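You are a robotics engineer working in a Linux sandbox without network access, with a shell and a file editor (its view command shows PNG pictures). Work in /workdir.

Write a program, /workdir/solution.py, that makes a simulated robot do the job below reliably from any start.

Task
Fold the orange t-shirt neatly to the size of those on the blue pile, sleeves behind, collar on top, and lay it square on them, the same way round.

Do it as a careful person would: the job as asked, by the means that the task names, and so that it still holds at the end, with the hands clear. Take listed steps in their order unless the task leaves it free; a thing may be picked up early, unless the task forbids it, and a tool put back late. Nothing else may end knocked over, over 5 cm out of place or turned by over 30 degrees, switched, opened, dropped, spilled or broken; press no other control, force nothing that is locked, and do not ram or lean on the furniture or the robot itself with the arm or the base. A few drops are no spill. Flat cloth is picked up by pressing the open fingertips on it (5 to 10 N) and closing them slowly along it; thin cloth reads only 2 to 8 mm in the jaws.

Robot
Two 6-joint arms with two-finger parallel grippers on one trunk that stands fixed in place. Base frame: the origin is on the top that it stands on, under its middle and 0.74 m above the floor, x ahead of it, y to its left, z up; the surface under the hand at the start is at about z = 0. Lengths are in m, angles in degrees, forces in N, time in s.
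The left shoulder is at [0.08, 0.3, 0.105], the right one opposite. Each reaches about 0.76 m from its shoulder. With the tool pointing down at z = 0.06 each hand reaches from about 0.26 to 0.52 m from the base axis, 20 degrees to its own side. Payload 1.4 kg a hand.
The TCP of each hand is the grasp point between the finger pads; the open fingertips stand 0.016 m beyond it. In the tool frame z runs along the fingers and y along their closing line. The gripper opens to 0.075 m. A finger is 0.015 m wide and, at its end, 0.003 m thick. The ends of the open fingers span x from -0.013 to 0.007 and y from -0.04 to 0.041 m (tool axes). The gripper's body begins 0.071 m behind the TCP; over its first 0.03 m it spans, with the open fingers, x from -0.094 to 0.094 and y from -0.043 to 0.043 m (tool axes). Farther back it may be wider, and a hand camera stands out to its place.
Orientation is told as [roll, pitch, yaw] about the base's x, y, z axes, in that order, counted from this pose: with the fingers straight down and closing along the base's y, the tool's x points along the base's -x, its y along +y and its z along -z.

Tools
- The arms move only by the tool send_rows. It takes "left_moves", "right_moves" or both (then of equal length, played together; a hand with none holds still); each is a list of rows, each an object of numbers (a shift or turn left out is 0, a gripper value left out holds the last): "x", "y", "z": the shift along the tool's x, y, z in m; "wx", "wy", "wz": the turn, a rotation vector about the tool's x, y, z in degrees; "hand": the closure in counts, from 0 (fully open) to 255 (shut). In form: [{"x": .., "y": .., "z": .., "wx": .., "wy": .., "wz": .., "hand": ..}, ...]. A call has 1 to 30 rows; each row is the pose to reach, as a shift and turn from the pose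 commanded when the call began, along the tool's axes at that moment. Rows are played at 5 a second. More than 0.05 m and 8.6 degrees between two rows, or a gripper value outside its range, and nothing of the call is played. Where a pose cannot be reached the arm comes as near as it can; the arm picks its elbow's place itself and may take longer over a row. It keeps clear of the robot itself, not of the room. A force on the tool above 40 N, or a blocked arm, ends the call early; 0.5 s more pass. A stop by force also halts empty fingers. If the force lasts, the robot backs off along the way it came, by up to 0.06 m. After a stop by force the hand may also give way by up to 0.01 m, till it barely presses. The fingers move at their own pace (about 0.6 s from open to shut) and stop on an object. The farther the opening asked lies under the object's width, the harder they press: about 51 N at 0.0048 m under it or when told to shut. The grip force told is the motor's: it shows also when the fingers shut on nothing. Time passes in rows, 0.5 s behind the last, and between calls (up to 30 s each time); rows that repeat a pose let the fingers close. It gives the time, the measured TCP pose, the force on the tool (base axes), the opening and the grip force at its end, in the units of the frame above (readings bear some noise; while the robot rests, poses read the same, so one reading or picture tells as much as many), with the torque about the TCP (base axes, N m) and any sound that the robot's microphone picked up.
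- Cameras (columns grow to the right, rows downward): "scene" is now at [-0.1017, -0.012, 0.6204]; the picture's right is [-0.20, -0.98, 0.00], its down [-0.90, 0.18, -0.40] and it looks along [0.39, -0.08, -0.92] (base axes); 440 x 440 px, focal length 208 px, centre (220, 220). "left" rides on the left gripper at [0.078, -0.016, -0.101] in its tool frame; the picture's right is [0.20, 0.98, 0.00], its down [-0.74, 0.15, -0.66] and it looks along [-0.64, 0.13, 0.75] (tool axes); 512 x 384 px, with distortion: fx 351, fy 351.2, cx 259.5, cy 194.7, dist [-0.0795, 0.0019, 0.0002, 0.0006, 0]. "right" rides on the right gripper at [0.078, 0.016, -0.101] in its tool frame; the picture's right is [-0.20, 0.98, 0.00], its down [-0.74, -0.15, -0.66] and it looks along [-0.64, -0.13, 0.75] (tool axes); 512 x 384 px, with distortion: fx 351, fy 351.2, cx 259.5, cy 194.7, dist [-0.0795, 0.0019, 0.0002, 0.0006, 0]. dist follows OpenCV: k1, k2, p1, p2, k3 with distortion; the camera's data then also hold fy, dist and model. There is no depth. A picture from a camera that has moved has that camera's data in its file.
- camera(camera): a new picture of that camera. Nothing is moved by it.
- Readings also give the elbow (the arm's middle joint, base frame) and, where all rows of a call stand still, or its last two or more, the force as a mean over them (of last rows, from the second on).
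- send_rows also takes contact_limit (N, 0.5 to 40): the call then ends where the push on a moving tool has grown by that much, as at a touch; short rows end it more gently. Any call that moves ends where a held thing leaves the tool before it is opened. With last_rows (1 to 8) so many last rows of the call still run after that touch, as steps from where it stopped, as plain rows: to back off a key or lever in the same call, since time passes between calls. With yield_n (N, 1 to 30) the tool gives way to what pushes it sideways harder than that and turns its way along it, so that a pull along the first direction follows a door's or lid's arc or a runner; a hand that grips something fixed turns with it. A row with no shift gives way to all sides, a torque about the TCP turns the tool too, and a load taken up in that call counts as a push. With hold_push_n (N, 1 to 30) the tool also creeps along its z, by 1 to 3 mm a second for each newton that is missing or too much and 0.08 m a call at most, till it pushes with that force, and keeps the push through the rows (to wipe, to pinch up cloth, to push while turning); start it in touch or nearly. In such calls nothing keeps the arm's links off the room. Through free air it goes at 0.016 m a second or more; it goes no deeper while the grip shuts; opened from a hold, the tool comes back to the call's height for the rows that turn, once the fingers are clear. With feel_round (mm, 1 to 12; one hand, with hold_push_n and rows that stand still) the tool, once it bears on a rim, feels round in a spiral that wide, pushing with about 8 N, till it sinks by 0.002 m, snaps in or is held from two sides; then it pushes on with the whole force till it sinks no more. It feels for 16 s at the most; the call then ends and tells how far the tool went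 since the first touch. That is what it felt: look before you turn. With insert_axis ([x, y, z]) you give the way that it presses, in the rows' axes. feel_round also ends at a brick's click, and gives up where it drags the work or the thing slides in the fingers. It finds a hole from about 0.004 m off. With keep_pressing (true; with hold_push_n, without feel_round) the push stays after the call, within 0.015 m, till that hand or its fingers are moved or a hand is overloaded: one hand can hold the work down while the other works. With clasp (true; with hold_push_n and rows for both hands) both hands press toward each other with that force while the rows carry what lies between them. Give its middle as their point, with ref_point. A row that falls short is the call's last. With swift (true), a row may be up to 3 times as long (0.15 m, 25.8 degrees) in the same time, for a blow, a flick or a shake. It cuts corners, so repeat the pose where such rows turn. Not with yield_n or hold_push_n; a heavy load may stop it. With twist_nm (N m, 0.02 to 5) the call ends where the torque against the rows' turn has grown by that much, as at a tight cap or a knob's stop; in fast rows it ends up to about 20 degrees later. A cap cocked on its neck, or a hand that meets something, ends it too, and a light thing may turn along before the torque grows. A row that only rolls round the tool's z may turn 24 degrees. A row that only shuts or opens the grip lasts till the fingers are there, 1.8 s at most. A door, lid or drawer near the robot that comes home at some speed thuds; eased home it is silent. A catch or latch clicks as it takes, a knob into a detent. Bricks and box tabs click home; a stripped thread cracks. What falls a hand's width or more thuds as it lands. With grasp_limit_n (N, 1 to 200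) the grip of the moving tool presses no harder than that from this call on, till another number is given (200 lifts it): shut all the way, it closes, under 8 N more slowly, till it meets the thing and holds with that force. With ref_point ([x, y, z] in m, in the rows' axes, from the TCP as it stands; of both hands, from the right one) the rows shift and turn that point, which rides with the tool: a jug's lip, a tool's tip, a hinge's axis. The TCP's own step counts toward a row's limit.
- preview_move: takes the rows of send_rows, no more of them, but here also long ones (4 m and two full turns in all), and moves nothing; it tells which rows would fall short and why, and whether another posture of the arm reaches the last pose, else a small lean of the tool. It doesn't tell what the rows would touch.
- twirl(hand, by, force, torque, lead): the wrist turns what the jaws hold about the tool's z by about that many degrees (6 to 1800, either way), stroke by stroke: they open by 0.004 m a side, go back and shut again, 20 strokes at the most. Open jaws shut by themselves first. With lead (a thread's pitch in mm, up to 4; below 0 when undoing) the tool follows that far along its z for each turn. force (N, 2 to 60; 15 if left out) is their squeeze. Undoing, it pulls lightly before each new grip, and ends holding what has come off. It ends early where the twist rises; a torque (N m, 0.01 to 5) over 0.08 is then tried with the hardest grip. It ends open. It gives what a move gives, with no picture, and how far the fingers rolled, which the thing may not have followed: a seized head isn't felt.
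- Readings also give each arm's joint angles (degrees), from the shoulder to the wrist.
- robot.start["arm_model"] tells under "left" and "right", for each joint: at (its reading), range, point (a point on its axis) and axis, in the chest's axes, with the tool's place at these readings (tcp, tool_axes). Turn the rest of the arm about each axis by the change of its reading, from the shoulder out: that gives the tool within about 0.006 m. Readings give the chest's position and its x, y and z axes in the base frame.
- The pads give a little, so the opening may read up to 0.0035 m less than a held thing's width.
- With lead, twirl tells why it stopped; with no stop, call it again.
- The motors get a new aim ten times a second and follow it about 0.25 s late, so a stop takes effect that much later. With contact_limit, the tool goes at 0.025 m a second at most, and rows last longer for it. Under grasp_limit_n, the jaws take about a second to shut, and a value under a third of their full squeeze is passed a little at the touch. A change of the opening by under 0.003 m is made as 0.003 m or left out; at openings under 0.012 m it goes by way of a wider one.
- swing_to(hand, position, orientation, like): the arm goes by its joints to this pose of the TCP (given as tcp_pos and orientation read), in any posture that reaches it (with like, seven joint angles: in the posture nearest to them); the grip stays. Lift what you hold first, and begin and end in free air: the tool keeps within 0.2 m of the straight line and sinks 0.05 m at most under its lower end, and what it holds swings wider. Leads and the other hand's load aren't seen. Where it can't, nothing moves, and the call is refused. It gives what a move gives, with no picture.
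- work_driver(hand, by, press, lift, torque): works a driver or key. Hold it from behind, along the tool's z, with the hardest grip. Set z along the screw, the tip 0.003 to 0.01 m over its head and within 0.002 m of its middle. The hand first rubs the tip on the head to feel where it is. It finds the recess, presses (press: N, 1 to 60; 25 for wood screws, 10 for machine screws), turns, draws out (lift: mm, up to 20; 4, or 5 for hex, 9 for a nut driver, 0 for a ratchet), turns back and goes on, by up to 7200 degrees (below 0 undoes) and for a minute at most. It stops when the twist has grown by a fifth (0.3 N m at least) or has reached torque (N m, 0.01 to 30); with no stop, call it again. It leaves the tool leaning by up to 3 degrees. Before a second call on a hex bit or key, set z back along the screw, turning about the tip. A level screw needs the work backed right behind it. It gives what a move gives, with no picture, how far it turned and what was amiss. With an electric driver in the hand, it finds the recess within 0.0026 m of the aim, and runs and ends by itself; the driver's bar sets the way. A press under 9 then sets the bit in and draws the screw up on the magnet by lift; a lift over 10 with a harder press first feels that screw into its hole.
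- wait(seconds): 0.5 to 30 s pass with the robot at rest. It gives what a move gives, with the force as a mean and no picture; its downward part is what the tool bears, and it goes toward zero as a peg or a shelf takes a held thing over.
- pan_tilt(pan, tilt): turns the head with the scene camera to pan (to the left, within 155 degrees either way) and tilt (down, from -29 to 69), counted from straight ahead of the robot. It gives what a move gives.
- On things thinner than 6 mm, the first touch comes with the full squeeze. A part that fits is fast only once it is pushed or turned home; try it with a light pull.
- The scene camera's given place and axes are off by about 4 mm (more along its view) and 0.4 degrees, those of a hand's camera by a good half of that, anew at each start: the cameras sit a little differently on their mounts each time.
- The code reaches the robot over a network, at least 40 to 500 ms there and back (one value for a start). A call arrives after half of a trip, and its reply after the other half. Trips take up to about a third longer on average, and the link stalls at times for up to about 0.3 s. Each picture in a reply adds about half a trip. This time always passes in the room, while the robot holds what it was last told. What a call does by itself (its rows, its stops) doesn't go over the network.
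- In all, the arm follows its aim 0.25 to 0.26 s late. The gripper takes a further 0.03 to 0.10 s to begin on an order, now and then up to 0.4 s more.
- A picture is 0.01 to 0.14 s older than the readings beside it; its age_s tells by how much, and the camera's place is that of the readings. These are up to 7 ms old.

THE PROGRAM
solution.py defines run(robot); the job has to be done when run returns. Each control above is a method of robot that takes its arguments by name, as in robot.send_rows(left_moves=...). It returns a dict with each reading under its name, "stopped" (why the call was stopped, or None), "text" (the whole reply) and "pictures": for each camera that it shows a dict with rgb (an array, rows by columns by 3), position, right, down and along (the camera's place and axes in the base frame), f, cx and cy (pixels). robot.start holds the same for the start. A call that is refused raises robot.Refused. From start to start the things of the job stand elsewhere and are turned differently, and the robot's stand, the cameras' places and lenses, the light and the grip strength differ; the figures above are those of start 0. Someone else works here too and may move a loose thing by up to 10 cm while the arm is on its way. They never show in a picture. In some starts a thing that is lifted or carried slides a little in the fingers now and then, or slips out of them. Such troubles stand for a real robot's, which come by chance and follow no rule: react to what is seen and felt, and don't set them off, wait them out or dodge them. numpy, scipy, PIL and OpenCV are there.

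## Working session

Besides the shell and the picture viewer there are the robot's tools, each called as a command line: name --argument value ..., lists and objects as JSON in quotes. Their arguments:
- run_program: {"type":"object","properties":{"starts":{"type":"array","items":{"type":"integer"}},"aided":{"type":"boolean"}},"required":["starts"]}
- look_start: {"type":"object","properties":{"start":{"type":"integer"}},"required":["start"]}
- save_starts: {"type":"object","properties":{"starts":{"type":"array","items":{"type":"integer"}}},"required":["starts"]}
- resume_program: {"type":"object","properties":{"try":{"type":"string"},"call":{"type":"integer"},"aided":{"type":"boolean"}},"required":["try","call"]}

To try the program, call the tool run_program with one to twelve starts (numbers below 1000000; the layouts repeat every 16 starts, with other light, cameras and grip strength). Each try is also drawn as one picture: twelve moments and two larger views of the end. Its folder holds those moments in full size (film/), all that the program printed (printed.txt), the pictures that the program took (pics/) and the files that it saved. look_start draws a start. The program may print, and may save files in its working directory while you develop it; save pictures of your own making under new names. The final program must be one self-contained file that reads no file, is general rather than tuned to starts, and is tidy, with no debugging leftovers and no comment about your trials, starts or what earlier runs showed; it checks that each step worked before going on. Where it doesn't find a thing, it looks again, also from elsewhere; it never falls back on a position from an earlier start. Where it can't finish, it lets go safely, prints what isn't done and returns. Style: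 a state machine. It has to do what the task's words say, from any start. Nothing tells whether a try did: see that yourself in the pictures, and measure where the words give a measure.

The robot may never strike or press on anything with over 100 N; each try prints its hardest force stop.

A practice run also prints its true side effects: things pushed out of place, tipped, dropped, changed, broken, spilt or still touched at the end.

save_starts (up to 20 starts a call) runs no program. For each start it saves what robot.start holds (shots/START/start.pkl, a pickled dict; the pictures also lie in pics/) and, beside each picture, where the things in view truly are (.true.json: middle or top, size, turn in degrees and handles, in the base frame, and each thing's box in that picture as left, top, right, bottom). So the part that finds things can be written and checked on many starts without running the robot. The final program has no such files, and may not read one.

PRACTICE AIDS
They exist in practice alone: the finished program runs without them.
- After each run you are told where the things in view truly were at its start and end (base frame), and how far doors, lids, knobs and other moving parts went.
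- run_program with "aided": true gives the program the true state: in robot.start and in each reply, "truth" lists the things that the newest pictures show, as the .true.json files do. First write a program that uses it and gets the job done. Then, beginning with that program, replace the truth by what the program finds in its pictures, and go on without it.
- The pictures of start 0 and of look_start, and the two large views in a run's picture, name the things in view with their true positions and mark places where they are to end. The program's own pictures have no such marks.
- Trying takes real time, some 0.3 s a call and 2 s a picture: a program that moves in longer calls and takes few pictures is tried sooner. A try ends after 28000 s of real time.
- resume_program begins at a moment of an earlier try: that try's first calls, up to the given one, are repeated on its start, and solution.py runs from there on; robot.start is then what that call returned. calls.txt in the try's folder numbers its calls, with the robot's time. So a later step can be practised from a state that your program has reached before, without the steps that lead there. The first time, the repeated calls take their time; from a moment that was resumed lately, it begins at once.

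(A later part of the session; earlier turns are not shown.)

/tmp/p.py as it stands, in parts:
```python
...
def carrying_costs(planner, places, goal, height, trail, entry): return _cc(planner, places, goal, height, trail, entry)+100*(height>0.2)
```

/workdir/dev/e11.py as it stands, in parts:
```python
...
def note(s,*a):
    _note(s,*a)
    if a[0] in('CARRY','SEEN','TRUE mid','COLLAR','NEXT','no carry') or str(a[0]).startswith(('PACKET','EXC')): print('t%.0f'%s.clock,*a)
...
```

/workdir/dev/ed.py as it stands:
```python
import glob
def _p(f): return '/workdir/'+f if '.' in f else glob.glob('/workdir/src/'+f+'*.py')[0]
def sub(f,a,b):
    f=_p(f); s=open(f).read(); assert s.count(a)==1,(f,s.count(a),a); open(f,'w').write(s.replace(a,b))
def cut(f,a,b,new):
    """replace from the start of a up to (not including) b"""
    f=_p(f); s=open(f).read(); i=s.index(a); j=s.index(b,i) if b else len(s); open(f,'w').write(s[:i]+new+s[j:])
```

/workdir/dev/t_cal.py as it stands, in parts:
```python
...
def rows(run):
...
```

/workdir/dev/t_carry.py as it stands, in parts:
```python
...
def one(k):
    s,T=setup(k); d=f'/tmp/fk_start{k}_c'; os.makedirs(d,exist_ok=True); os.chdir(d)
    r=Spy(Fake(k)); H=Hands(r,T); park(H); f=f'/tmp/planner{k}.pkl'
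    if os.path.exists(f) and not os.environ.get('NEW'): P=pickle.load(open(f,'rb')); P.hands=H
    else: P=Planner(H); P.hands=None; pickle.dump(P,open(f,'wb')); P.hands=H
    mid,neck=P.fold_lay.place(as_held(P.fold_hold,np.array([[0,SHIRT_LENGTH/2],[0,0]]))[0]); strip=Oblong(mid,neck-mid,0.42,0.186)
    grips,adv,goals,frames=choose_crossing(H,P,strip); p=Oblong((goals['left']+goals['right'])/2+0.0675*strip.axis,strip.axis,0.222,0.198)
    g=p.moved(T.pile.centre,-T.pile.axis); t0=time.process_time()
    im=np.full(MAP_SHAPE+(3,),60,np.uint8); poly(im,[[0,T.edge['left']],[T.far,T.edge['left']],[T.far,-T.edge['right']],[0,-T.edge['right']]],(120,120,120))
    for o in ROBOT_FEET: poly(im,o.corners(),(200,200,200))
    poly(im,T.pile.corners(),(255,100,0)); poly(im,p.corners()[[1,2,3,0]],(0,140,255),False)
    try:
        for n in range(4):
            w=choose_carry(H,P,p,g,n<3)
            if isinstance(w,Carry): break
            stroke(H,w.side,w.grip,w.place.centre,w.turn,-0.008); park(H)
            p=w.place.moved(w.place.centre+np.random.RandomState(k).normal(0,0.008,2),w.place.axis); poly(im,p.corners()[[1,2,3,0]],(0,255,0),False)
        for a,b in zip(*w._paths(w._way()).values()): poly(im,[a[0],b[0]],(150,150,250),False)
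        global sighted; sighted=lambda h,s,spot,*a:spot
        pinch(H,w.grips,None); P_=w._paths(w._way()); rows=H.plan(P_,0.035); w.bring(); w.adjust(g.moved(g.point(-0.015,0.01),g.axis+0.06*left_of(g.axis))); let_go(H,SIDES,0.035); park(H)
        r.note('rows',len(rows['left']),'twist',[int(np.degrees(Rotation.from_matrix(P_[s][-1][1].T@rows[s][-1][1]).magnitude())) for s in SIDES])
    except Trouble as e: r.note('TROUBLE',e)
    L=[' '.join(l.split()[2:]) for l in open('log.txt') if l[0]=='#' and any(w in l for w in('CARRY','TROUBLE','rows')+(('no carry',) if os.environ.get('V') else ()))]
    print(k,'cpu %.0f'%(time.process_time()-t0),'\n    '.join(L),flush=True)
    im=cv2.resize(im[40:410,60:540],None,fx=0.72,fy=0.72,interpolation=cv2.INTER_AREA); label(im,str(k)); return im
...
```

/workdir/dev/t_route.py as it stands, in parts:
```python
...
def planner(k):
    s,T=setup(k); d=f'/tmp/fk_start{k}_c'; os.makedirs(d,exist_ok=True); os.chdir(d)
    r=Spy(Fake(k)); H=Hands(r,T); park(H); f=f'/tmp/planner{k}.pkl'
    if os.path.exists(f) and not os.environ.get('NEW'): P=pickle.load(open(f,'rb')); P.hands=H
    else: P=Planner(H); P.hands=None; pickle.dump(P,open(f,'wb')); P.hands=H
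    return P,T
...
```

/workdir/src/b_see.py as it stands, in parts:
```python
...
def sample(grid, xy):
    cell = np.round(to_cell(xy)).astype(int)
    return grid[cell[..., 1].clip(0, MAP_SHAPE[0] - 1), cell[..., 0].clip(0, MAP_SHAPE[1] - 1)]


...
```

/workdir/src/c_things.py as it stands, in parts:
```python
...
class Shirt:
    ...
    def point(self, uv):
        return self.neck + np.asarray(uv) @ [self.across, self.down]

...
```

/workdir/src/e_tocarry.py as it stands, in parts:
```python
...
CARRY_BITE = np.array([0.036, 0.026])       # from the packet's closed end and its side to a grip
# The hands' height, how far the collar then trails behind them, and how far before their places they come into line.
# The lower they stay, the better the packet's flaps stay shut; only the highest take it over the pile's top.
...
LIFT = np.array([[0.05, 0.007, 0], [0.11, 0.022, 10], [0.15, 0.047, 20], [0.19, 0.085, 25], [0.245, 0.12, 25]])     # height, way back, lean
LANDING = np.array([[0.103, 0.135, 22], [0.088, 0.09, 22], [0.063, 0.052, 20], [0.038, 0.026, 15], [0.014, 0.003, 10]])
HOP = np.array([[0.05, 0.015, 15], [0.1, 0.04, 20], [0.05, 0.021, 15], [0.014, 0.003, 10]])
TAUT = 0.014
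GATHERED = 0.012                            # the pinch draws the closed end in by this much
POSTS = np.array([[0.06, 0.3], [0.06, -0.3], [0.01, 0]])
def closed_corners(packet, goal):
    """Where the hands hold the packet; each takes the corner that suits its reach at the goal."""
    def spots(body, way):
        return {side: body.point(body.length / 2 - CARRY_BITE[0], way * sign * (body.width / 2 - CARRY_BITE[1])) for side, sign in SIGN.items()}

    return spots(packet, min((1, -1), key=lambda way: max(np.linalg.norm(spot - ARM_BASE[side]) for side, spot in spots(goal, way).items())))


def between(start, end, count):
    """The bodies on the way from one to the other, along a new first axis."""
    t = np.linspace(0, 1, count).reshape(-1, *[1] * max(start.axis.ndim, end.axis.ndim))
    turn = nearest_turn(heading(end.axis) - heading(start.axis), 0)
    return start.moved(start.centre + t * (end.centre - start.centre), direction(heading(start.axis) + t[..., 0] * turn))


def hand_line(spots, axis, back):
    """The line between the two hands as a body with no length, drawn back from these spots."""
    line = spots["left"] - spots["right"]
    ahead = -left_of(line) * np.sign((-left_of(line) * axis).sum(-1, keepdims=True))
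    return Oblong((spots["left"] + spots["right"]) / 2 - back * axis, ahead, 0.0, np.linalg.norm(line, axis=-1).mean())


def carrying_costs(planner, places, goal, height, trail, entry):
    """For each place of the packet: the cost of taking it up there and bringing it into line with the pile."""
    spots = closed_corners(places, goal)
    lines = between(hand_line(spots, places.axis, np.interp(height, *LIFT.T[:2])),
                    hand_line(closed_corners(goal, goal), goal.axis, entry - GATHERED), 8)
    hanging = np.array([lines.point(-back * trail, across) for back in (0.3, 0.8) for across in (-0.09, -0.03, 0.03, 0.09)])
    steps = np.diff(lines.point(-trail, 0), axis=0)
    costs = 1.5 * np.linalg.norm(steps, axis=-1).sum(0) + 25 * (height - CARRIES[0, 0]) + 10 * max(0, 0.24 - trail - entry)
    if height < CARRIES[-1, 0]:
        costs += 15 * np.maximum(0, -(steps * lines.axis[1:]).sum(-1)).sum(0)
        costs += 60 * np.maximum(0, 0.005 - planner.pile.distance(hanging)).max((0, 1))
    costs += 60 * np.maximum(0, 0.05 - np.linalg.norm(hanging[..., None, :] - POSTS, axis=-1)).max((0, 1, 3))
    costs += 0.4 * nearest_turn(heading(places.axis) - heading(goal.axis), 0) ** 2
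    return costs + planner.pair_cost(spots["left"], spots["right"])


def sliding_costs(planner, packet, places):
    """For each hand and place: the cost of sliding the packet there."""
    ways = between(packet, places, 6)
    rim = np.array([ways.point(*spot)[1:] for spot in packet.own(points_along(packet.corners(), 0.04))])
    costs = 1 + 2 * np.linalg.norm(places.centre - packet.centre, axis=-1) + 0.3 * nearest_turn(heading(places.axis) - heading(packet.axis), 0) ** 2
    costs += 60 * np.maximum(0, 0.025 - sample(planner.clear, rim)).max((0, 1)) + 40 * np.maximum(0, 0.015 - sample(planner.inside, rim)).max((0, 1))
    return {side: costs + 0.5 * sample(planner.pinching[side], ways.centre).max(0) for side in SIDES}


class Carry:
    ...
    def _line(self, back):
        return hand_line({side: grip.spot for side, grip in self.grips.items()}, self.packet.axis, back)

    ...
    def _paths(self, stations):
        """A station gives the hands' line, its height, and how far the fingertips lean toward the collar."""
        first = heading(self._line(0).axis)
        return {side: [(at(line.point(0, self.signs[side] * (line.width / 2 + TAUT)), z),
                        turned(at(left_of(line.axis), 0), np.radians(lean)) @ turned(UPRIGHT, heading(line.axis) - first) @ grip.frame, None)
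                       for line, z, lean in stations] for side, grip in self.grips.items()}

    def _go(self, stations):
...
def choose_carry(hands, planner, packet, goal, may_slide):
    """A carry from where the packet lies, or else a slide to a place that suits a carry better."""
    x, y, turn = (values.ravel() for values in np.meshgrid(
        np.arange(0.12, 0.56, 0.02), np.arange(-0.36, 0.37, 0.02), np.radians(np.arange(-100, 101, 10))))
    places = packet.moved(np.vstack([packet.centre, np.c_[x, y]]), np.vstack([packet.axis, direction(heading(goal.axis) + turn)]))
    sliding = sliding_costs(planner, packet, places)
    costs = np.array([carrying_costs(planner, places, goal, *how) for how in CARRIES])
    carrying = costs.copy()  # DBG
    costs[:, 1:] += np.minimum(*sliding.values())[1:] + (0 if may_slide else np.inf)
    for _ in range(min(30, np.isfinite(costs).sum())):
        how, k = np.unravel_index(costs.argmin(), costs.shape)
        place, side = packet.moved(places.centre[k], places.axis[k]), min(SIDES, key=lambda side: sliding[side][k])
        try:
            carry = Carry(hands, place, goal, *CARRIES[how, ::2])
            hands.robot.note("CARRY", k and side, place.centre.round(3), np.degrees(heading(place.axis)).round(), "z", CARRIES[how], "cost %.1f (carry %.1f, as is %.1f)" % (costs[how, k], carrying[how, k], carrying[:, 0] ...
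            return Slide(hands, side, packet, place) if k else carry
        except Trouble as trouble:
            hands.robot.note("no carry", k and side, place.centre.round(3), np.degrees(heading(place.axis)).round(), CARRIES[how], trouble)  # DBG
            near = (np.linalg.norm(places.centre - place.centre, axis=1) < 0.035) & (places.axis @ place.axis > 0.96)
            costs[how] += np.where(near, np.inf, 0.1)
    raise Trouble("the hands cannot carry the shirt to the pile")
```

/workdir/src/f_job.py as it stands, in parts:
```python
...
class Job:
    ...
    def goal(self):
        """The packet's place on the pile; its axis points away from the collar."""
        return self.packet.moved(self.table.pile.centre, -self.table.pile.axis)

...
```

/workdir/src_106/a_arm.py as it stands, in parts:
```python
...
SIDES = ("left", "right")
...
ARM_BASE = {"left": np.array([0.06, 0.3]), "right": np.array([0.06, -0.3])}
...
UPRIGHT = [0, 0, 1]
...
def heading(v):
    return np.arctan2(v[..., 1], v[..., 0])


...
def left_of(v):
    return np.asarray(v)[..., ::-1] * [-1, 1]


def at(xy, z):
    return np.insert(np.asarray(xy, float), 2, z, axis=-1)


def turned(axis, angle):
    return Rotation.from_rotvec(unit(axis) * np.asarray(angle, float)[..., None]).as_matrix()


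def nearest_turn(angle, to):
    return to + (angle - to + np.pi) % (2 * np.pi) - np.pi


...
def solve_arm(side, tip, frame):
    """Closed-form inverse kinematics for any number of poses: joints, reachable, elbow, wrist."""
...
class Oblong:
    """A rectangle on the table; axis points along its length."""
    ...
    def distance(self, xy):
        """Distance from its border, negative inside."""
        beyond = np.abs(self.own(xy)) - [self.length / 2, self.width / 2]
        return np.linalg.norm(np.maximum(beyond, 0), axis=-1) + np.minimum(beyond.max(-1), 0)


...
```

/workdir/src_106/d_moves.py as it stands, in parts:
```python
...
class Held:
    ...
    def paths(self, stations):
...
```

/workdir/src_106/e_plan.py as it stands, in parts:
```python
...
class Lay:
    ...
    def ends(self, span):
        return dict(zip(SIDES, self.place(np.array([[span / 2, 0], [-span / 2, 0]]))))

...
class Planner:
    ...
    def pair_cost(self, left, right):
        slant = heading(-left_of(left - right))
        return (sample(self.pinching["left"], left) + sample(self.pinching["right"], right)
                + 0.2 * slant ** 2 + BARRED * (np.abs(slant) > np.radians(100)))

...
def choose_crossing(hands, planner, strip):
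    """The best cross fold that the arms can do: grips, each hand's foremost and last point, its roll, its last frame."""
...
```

```bash
cd /workdir; cat > /tmp/e.py <<'E'
exec(open('/workdir/dev/ed.py').read())
cut('e_tocarry',"# The hands' height, how far the collar","LIFT = ",'''# The hands' height, how far before their places they come into line, and from where to where behind them the cloth is low.
# The lower they stay, the better the packet's flaps stay shut; only the highest take it over the pile's top.
CARRIES = np.array([[0.1, 0.22, 0.005, 0.15], [0.15, 0.19, 0.03, 0.11], [0.17, 0.19, 0.025, 0.08], [0.19, 0.19, 0.015, 0.055],
                    [0.245, 0.22, 0.005, 0.02], [0.245, 0.19, 0.005, 0.02]])
''')
cut('e_tocarry',"def carrying_costs(","def sliding_costs(",'''def carrying_costs(planner, places, goal, height, entry, nearest, trail):
    """For each place of the packet: the cost of taking it up there and bringing it into line with the pile."""
    spots = closed_corners(places, goal)
    lines = between(hand_line(spots, places.axis, np.interp(height, *LIFT.T[:2])),
                    hand_line(closed_corners(goal, goal), goal.axis, entry - GATHERED), 8)
    hanging = np.array([lines.point(-back, across) for back in (nearest, 0.85 * trail) for across in (-0.09, -0.03, 0.03, 0.09)])
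    steps = np.diff(lines.point(-trail, 0), axis=0)
    costs = 1.5 * np.linalg.norm(steps, axis=-1).sum(0) + 25 * (height - CARRIES[0, 0]) + 10 * max(0, 0.24 - trail - entry)
    if height < CARRIES[-1, 0]:
        costs += 15 * np.maximum(0, -(steps * lines.axis[1:]).sum(-1)).sum(0)
        costs += 100 * np.maximum(0, 0.005 - planner.pile.distance(hanging)).max((0, 1))
        costs += 20 * np.maximum(0, -sample(planner.clear, hanging)).max((0, 1))
    costs += 60 * np.maximum(0, 0.05 - np.linalg.norm(hanging[..., None, :] - POSTS, axis=-1)).max((0, 1, 3))
    costs += 0.4 * nearest_turn(heading(places.axis) - heading(goal.axis), 0) ** 2
    return costs + planner.pair_cost(spots["left"], spots["right"])


''')
sub('e_tocarry',"*CARRIES[how, ::2])","*CARRIES[how, :2])")
sub('e_tocarry','''        first = heading(self._line(0).axis)
        return {side: [(at(line.point(0, self.signs[side] * (line.width / 2 + TAUT)), z),
                        turned(at(left_of(line.axis), 0), np.radians(lean)) @ turned(UPRIGHT, heading(line.axis) - first) @ grip.frame, None)
                       for line, z, lean in stations] for side, grip in self.grips.items()}
''','''        paths = {side: [] for side in SIDES}
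        for (line, z, lean), side in itertools.product(stations, SIDES):
            spot = line.point(0, self.signs[side] * (line.width / 2 + TAUT))
            turn = turned(at(left_of(line.axis), 0), np.radians(lean)) @ turned(UPRIGHT, heading(line.axis) - heading(self._line(0).axis))
            raised = np.interp(np.linalg.norm(spot - ARM_BASE[side]), *FAR_RAISE)
            paths[side].append((at(spot, z + raised), turn @ self.grips[side].frame, None))
        return paths
''')
sub('e_tocarry','''GATHERED = ''','''FAR_RAISE = (0.5, 0.66), (0.0, 0.03)        # by its reach: a hand that has to lean stays higher, to keep off the packet
GATHERED = ''')
sub('e_tocarry',"[0.038, 0.026, 15], [0.014, 0.003, 10]])\nHOP = np.array([[0.05, 0.015, 15], [0.1, 0.04, 20], [0.05, 0.021, 15], [0.014, 0.003, 10]])","[0.04, 0.026, 15], [0.02, 0.003, 10]])\nHOP = np.array([[0.05, 0.015, 15], [0.085, 0.032, 20], [0.05, 0.021, 15], [0.02, 0.003, 10]])")
s=open('/workdir/dev/t_carry.py').read()
s=s.replace("grips,adv,goals,frames=choose_crossing(H,P,strip); p=Oblong((goals['left']+goals['right'])/2+0.0675*strip.axis,strip.axis,0.222,0.198)","grips,ends,rolls,frames=choose_crossing(H,P,strip); p=Oblong(ends[:,1].mean(0)+0.0675*strip.axis,strip.axis,0.226,0.186)")
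open('/workdir/dev/t_carry.py','w').write(s)
E
python3 /tmp/e.py; ls -la /tmp/planner*.pkl | head -3; time NEW=1 python3 dev/t_carry.py
```

```text
-rw-r--r-- 1 agent agent 18559811 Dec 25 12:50 /tmp/planner0.pkl
-rw-r--r-- 1 agent agent 18559814 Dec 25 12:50 /tmp/planner1.pkl
-rw-r--r-- 1 agent agent 18559814 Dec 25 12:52 /tmp/planner10.pkl
1 cpu 6 CARRY left [0.18 0.08] -59.0 z [0.1 0.22 0.005 0.15 ] cost 2.5 (carry 1.0, as is 22.9) tilts [17, 13] tries 0
    CARRY 0 [0.193 0.075] -59.0 z [0.1 0.22 0.005 0.15 ] cost 1.0 (carry 1.0, as is 1.0) tilts [23, 13] tries 0
    rows 26 twist [37, 25]
0 cpu 9 CARRY left [0.52 0.08] 170.0 z [0.1 0.22 0.005 0.15 ] cost 2.8 (carry 0.9, as is 5.5) tilts [19, 17] tries 0
    CARRY 0 [0.534 0.083] 170.0 z [0.1 0.22 0.005 0.15 ] cost 0.9 (carry 0.9, as is 0.9) tilts [19, 17] tries 0
    rows 37 twist [89, 0]
2 cpu 6 CARRY left [0.24 0.08] -42.0 z [0.1 0.22 0.005 0.15 ] cost 2.6 (carry 1.0, as is 23.2) tilts [13, 15] tries 0
    CARRY 0 [0.237 0.08 ] -42.0 z [0.1 0.22 0.005 0.15 ] cost 1.0 (carry 1.0, as is 1.0) tilts [19, 21] tries 0
    rows 25 twist [38, 10]
3 cpu 6 CARRY left [0.26 0.14] -39.0 z [0.1 0.22 0.005 0.15 ] cost 2.7 (carry 1.0, as is 24.5) tilts [26, 11] tries 0
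    CARRY 0 [0.274 0.143] -39.0 z [0.1 0.22 0.005 0.15 ] cost 1.1 (carry 1.1, as is 1.1) tilts [26, 13] tries 0
    rows 27 twist [35, 10]
4 cpu 7 CARRY left [0.44 0.08] 162.0 z [0.1 0.22 0.005 0.15 ] cost 2.1 (carry 0.5, as is 3.0) tilts [17, 17] tries 0
    CARRY 0 [0.44 0.084] 162.0 z [0.1 0.22 0.005 0.15 ] cost 0.5 (carry 0.5, as is 0.5) tilts [17, 17] tries 0
    rows 33 twist [69, 33]
5 cpu 6 CARRY left [0.24 0.06] -43.0 z [0.1 0.22 0.005 0.15 ] cost 2.5 (carry 1.0, as is 22.7) tilts [23, 13] tries 0
    CARRY 0 [0.244 0.057] -43.0 z [0.1 0.22 0.005 0.15 ] cost 1.0 (carry 1.0, as is 1.0) tilts [23, 13] tries 0
    rows 29 twist [37, 9]
6 cpu 6 CARRY left [0.28 0.04] -44.0 z [0.1 0.22 0.005 0.15 ] cost 3.3 (carry 1.9, as is 23.5) tilts [13, 17] tries 0
    CARRY 0 [0.278 0.046] -44.0 z [0.1 0.22 0.005 0.15 ] cost 1.9 (carry 1.9, as is 1.9) tilts [13, 17] tries 0
    rows 26 twist [61, 10]
7 cpu 9 CARRY left [ 0.22 -0.06] -25.0 z [0.15 0.19 0.03 0.11] cost 3.7 (carry 1.9, as is 24.7) tilts [38, 12] tries 0
    CARRY left [ 0.2 -0.06] -5.0 z [0.15 0.19 0.03 0.11] cost 2.9 (carry 1.7, as is 2.0) tilts [35, 9] tries 2
    CARRY 0 [ 0.214 -0.064] -5.0 z [0.15 0.19 0.03 0.11] cost 1.7 (carry 1.7, as is 1.7) tilts [35, 9] tries 0
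    rows 29 twist [20, 19]
8 cpu 8 CARRY left [0.28 0.18] -21.0 z [0.245 0.19 0.005 0.02 ] cost 6.3 (carry 4.7, as is 6.6) tilts [30, 17] tries 2
    CARRY 0 [0.281 0.189] -21.0 z [0.245 0.19 0.005 0.02 ] cost 4.7 (carry 4.7, as is 4.5) tilts [30, 17] tries 1
    rows 104 twist [32, 10]
9 cpu 6 CARRY left [0.26 0.14] -49.0 z [0.1 0.22 0.005 0.15 ] cost 2.8 (carry 1.5, as is 23.0) tilts [17, 13] tries 0
    CARRY 0 [0.26 0.138] -49.0 z [0.1 0.22 0.005 0.15 ] cost 1.5 (carry 1.5, as is 1.5) tilts [17, 13] tries 0
    rows 27 twist [35, 10]
10 cpu 8 CARRY left [0.24 0.1 ] -43.0 z [0.15 0.19 0.03 0.11] cost 3.6 (carry 2.2, as is 23.9) tilts [13, 8] tries 0
    CARRY 0 [0.251 0.106] -43.0 z [0.15 0.19 0.03 0.11] cost 2.4 (carry 2.4, as is 2.4) tilts [13, 12] tries 0
    rows 32 twist [42, 9]
11 cpu 6 CARRY right [ 0.34 -0.14] 105.0 z [0.1 0.22 0.005 0.15 ] cost 2.0 (carry 0.7, as is 2.7) tilts [8, 31] tries 0
    CARRY 0 [ 0.354 -0.142] 105.0 z [0.1 0.22 0.005 0.15 ] cost 0.7 (carry 0.7, as is 0.7) tilts [11, 35] tries 0
    rows 30 twist [64, 40]
12 cpu 7 CARRY left [0.42 0.04] 165.0 z [0.1 0.22 0.005 0.15 ] cost 2.0 (carry 0.5, as is 2.5) tilts [11, 26] tries 0
    CARRY 0 [0.424 0.035] 165.0 z [0.1 0.22 0.005 0.15 ] cost 0.5 (carry 0.5, as is 0.5) tilts [15, 21] tries 0
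    rows 29 twist [65, 28]
13 cpu 8 CARRY left [0.24 0.04] -21.0 z [0.245 0.22 0.005 0.02 ] cost 6.2 (carry 4.5, as is 26.9) tilts [35, 9] tries 0
    CARRY 0 [0.234 0.046] -21.0 z [0.245 0.19 0.005 0.02 ] cost 4.8 (carry 4.8, as is 4.5) tilts [9, 35] tries 1
    rows 44 twist [20, 20]
14 cpu 9 CARRY left [0.46 0.02] 166.0 z [0.1 0.22 0.005 0.15 ] cost 2.1 (carry 0.5, as is 5.0) tilts [10, 16] tries 0
    CARRY 0 [0.472 0.021] 166.0 z [0.1 0.22 0.005 0.15 ] cost 0.5 (carry 0.5, as is 0.5) tilts [8, 16] tries 0
    rows 26 twist [39, 19]
15 cpu 9 CARRY left [0.22 0.08] -41.0 z [0.17 0.19 0.025 0.08 ] cost 4.3 (carry 2.7, as is 24.4) tilts [13, 8] tries 1
    CARRY 0 [0.218 0.083] -41.0 z [0.17 0.19 0.025 0.08 ] cost 2.7 (carry 2.7, as is 2.7) tilts [13, 12] tries 0
    rows 87 twist [50, 10]
real	3m51.018s
user	6m54.057s
sys	0m37.428s
```

View /tmp/a.png

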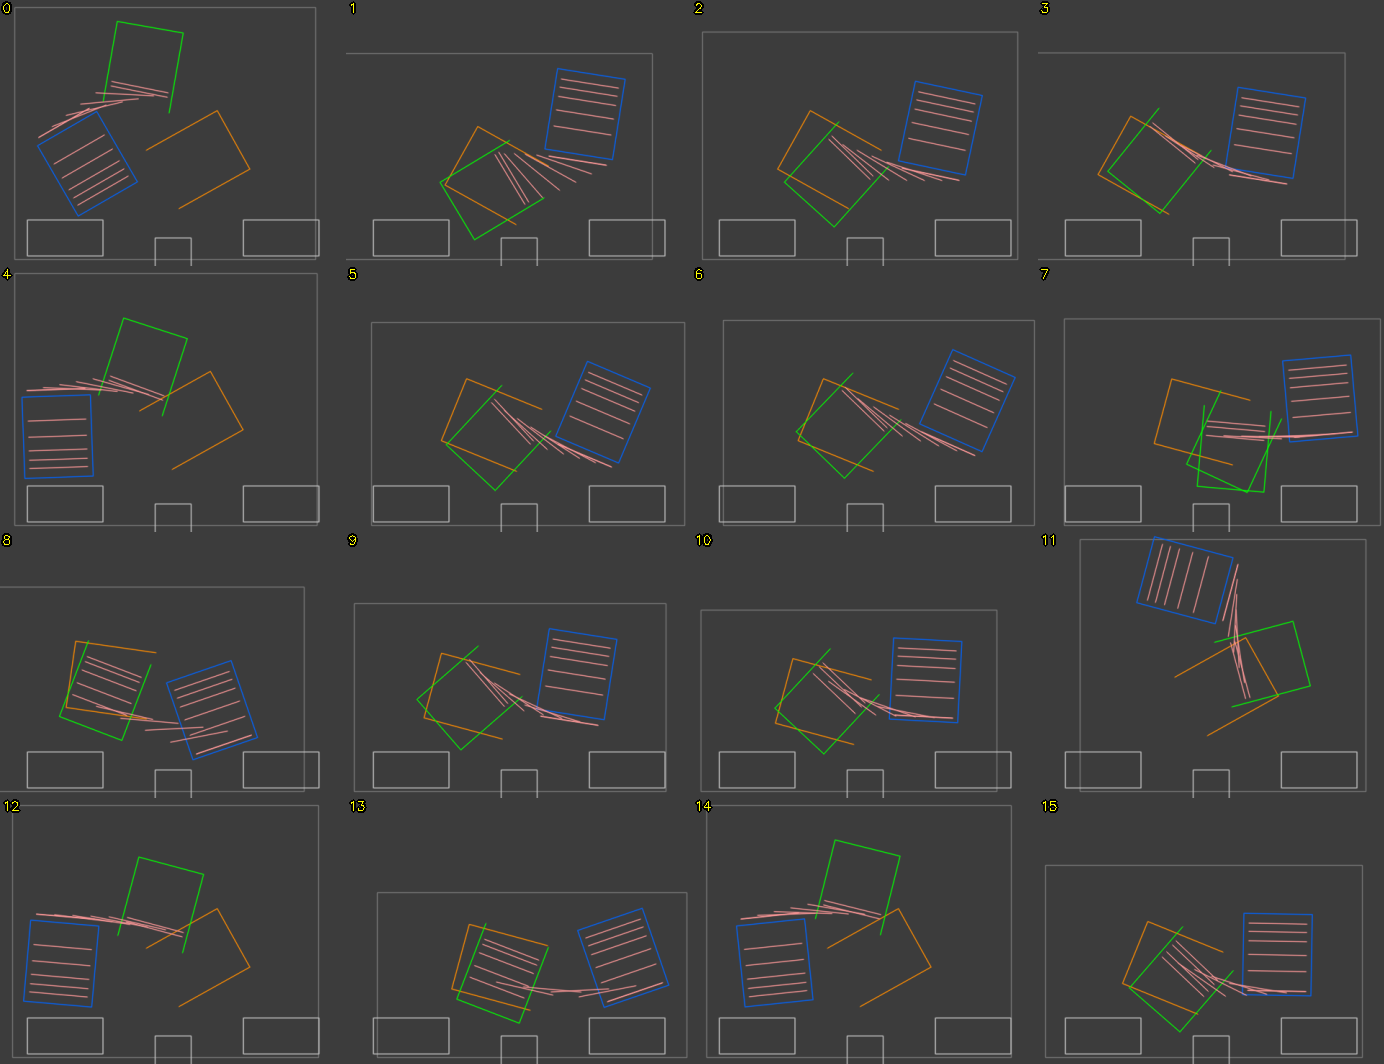

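```bash
cd /workdir; cat > /tmp/e.py <<'E'
s=open('/workdir/dev/t_carry.py').read()
a=s.index("        r.note('rows'"); b=s.index("\n",a)
s=s[:a]+"""        B=np.c_[at(g.axis,0),at(left_of(g.axis),0),UPRIGHT]
        r.note('rows',len(rows['left']),*['| %s twist %s tilt %.0f joints %s'%(s[0],(Rotation.from_matrix(rows[s][-1][1]@P_[s][-1][1].T).as_rotvec(degrees=True)@B).round(),np.degrees(np.arccos(-rows[s][-1][1][2,2])),np.degrees(solve_arm(s,*rows[s][-1][:2])[0][3:]).round()) for s in SIDES],'turning',[int(np.degrees(sum(Rotation.from_matrix(a[1].T@b[1]).magnitude() for a,b in zip(rows[s],rows[s][1:])))) for s in SIDES])"""+s[b:]
open('/workdir/dev/t_carry.py','w').write(s)
E
python3 /tmp/e.py; time python3 dev/t_carry.py | grep -v "CARRY [lr]" ; python3 dev/t_carry.py 8 15 >/dev/null
```

```text
    CARRY 0 [0.193 0.075] -59.0 z [0.1 0.22 0.005 0.15 ] cost 1.0 (carry 1.0, as is 1.0) tilts [23, 13] tries 0
    rows 26 | l twist [-12. -34. -10.] tilt 37 joints [ 50. -27. -114.] | r twist [ 17. -18. -7.] tilt 31 joints [ 62. 30. -54.] turning [110, 100]
    CARRY 0 [0.534 0.083] 170.0 z [0.1 0.22 0.005 0.15 ] cost 0.9 (carry 0.9, as is 0.9) tilts [19, 17] tries 0
    rows 37 | l twist [-13. -33. -82.] tilt 39 joints [84. -5. -7.] | r twist [-0. 0. -0.] tilt 21 joints [ 48. 6. -77.] turning [179, 103]
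    CARRY 0 [0.237 0.08 ] -42.0 z [0.1 0.22 0.005 0.15 ] cost 1.0 (carry 1.0, as is 1.0) tilts [19, 21] tries 0
    rows 25 | l twist [-13. -34. -14.] tilt 34 joints [ 54. -23. -114.] | r twist [ 1. -10. -0.] tilt 23 joints [ 69. 23. -60.] turning [90, 63]
    CARRY 0 [0.274 0.143] -39.0 z [0.1 0.22 0.005 0.15 ] cost 1.1 (carry 1.1, as is 1.1) tilts [26, 13] tries 0
    rows 27 | l twist [ -5. -24. -26.] tilt 31 joints [ 57. -27. -114.] | r twist [ 3. -10. -0.] tilt 16 joints [ 72. 16. -50.] turning [105, 67]
    CARRY 0 [0.44 0.084] 162.0 z [0.1 0.22 0.005 0.15 ] cost 0.5 (carry 0.5, as is 0.5) tilts [17, 17] tries 0
    rows 33 | l twist [-30. -7. -62.] tilt 19 joints [67. 19. 33.] | r twist [-25. -22. 5.] tilt 44 joints [ 29. 22. -39.] turning [145, 117]
    CARRY 0 [0.244 0.057] -43.0 z [0.1 0.22 0.005 0.15 ] cost 1.0 (carry 1.0, as is 1.0) tilts [23, 13] tries 0
    rows 29 | l twist [-10. -34. -11.] tilt 37 joints [ 53. -27. -114.] | r twist [ 2. -10. 0.] tilt 15 joints [ 60. 14. -26.] turning [88, 144]
    CARRY 0 [0.278 0.046] -44.0 z [0.1 0.22 0.005 0.15 ] cost 1.9 (carry 1.9, as is 1.9) tilts [13, 17] tries 0
    rows 26 | l twist [-15. -55. -23.] tilt 45 joints [ 37. -17. -114.] | r twist [ 1. -10. 0.] tilt 18 joints [ 70. 18. -59.] turning [84, 72]
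    CARRY 0 [ 0.214 -0.064] -5.0 z [0.15 0.19 0.03 0.11] cost 1.7 (carry 1.7, as is 1.7) tilts [35, 9] tries 0
    rows 29 | l twist [-16. -12. -0.] tilt 52 joints [ 30. -21. 0.] | r twist [-17. -7. 9.] tilt 8 joints [ 76. -8. -49.] turning [65, 96]
    CARRY 0 [0.281 0.189] -21.0 z [0.245 0.19 0.005 0.02 ] cost 4.7 (carry 4.7, as is 4.5) tilts [30, 17] tries 1
    rows 104 | l twist [-10. -17. -26.] tilt 35 joints [ 36. -32. -114.] | r twist [ 1. -10. 0.] tilt 18 joints [ 67. 18. -59.] turning [729, 182]
    CARRY 0 [0.26 0.138] -49.0 z [0.1 0.22 0.005 0.15 ] cost 1.5 (carry 1.5, as is 1.5) tilts [17, 13] tries 0
    rows 27 | l twist [ -8. -20. -29.] tilt 22 joints [ 72. -21. -114.] | r twist [ 2. -10. 0.] tilt 16 joints [ 70. 16. -51.] turning [111, 76]
    CARRY 0 [0.251 0.106] -43.0 z [0.15 0.19 0.03 0.11] cost 2.4 (carry 2.4, as is 2.4) tilts [13, 12] tries 0
    rows 32 | l twist [-12. -19. -37.] tilt 20 joints [ 71. -19. -114.] | r twist [ 2. -10. -0.] tilt 14 joints [ 76. 12. -84.] turning [130, 121]
    CARRY 0 [ 0.354 -0.142] 105.0 z [0.1 0.22 0.005 0.15 ] cost 0.7 (carry 0.7, as is 0.7) tilts [11, 35] tries 0
    rows 30 | l twist [-60. 16. -18.] tilt 66 joints [ 27. -51. 59.] | r twist [-16. -37. -0.] tilt 60 joints [ 25. -32. 32.] turning [154, 88]
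    CARRY 0 [0.424 0.035] 165.0 z [0.1 0.22 0.005 0.15 ] cost 0.5 (carry 0.5, as is 0.5) tilts [15, 21] tries 0
    rows 29 | l twist [-37. 10. -52.] tilt 21 joints [58. 0. 42.] | r twist [-13. -25. 4.] tilt 38 joints [ 44. 22. -31.] turning [113, 98]
    CARRY 0 [0.234 0.046] -21.0 z [0.245 0.19 0.005 0.02 ] cost 4.8 (carry 4.8, as is 4.5) tilts [9, 35] tries 1
    rows 44 | l twist [-19. -6. 0.] tilt 29 joints [ 58. -12. -40.] | r twist [-11. -17. 0.] tilt 28 joints [ 68. 28. -98.] turning [142, 229]
    CARRY 0 [0.472 0.021] 166.0 z [0.1 0.22 0.005 0.15 ] cost 0.5 (carry 0.5, as is 0.5) tilts [8, 16] tries 0
    rows 26 | l twist [-24. -18. -27.] tilt 15 joints [ 72. 15. -40.] | r twist [-19. 6. 0.] tilt 36 joints [ 35. -26. 108.] turning [114, 83]
    CARRY 0 [0.218 0.083] -41.0 z [0.17 0.19 0.025 0.08 ] cost 2.7 (carry 2.7, as is 2.7) tilts [13, 12] tries 0
    rows 87 | l twist [-14. -21. -43.] tilt 21 joints [ 64. -19. -114.] | r twist [ 2. -10. 0.] tilt 13 joints [ 75. 11. -89.] turning [582, 157]
real	1m12.416s
user	2m5.906s
sys	0m11.713s
```

```bash
cd /workdir; ls; ls src dev; wc -l src/*; cat dev/mk.sh; cat dev/cap.py
```

```text
dev
pics
runs
shots
solution.py
src
src_068
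src_082
src_092
src_095
src_098
src_106
start0
dev:
__pycache__
a_arm_old.txt
big.py
body.py
body2.py
calib.py
cams.py
cap.py
cl.sh
common.py
common_old.txt
crop.py
cx.py
dbg.py
dig.sh
dry.py
dry1.py
e1.py
e10.py
e11.py
e2.py
e3.py
e4.py
e5.py
e6.py
e7.py
e8.py
e9.py
ed.py
end0.py
exp1.py
exp10.py
exp11.py
exp12.py
exp13.py
exp14.py
exp15.py
exp16.py
exp17.py
exp18.py
exp19.py
exp2.py
exp20.py
exp21.py
exp22.py
exp23.py
exp24.py
exp25.py
exp26.py
exp27.py
exp28.py
exp29.py
exp3.py
exp30.py
exp31.py
exp32.py
exp4.py
exp5.py
exp6.py
exp7.py
exp8.py
exp9.py
fake.py
feas.py
feas2.py
fitcol.py
fitcol2.py
fitcol3.py
fk.py
flap.py
hz.py
kin.py
last.sh
lasts.py
layouts.py
ld.py
lib0.py
mk.sh
mont.py
onp.py
pick.py
pinches.py
pk_data.py
probe.py
pz.py
reachmap.py
res.py
seen1.py
sg.py
sheet.py
show.py
sl.py
spans.py
t_assess.py
t_bar.py
t_box.py
t_cal.py
t_carry.py
t_collar.py
t_corn.py
t_cross.py
t_face.py
t_fit.py
t_gate.py
t_kin.py
t_lay.py
t_neck.py
t_pair.py
t_pile.py
t_plan.py
t_ref.py
t_res.py
t_route.py
t_seen.py
t_sleeve.py
t_tow.py
t_track.py
t_two.py
tl.sh
top.py
tow.py
tr.py
trans.py
tw.py
v_pile.py
zoom.py
zz.py

src:
a_arm.py
b_see.py
c_things.py
d_moves.py
e_plan.py
e_tocarry.py
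f_job.py
   380 src/a_arm.py
   136 src/b_see.py
   239 src/c_things.py
   301 src/d_moves.py
   223 src/e_plan.py
   160 src/e_tocarry.py
   385 src/f_job.py
  1824 total
#!/bin/bash
cd /workdir; cat src/*.py dev/dbg.py "$@" > solution.py; python3 -c "import ast;ast.parse(open('solution.py').read())"; date
TIME_CAP=760
```

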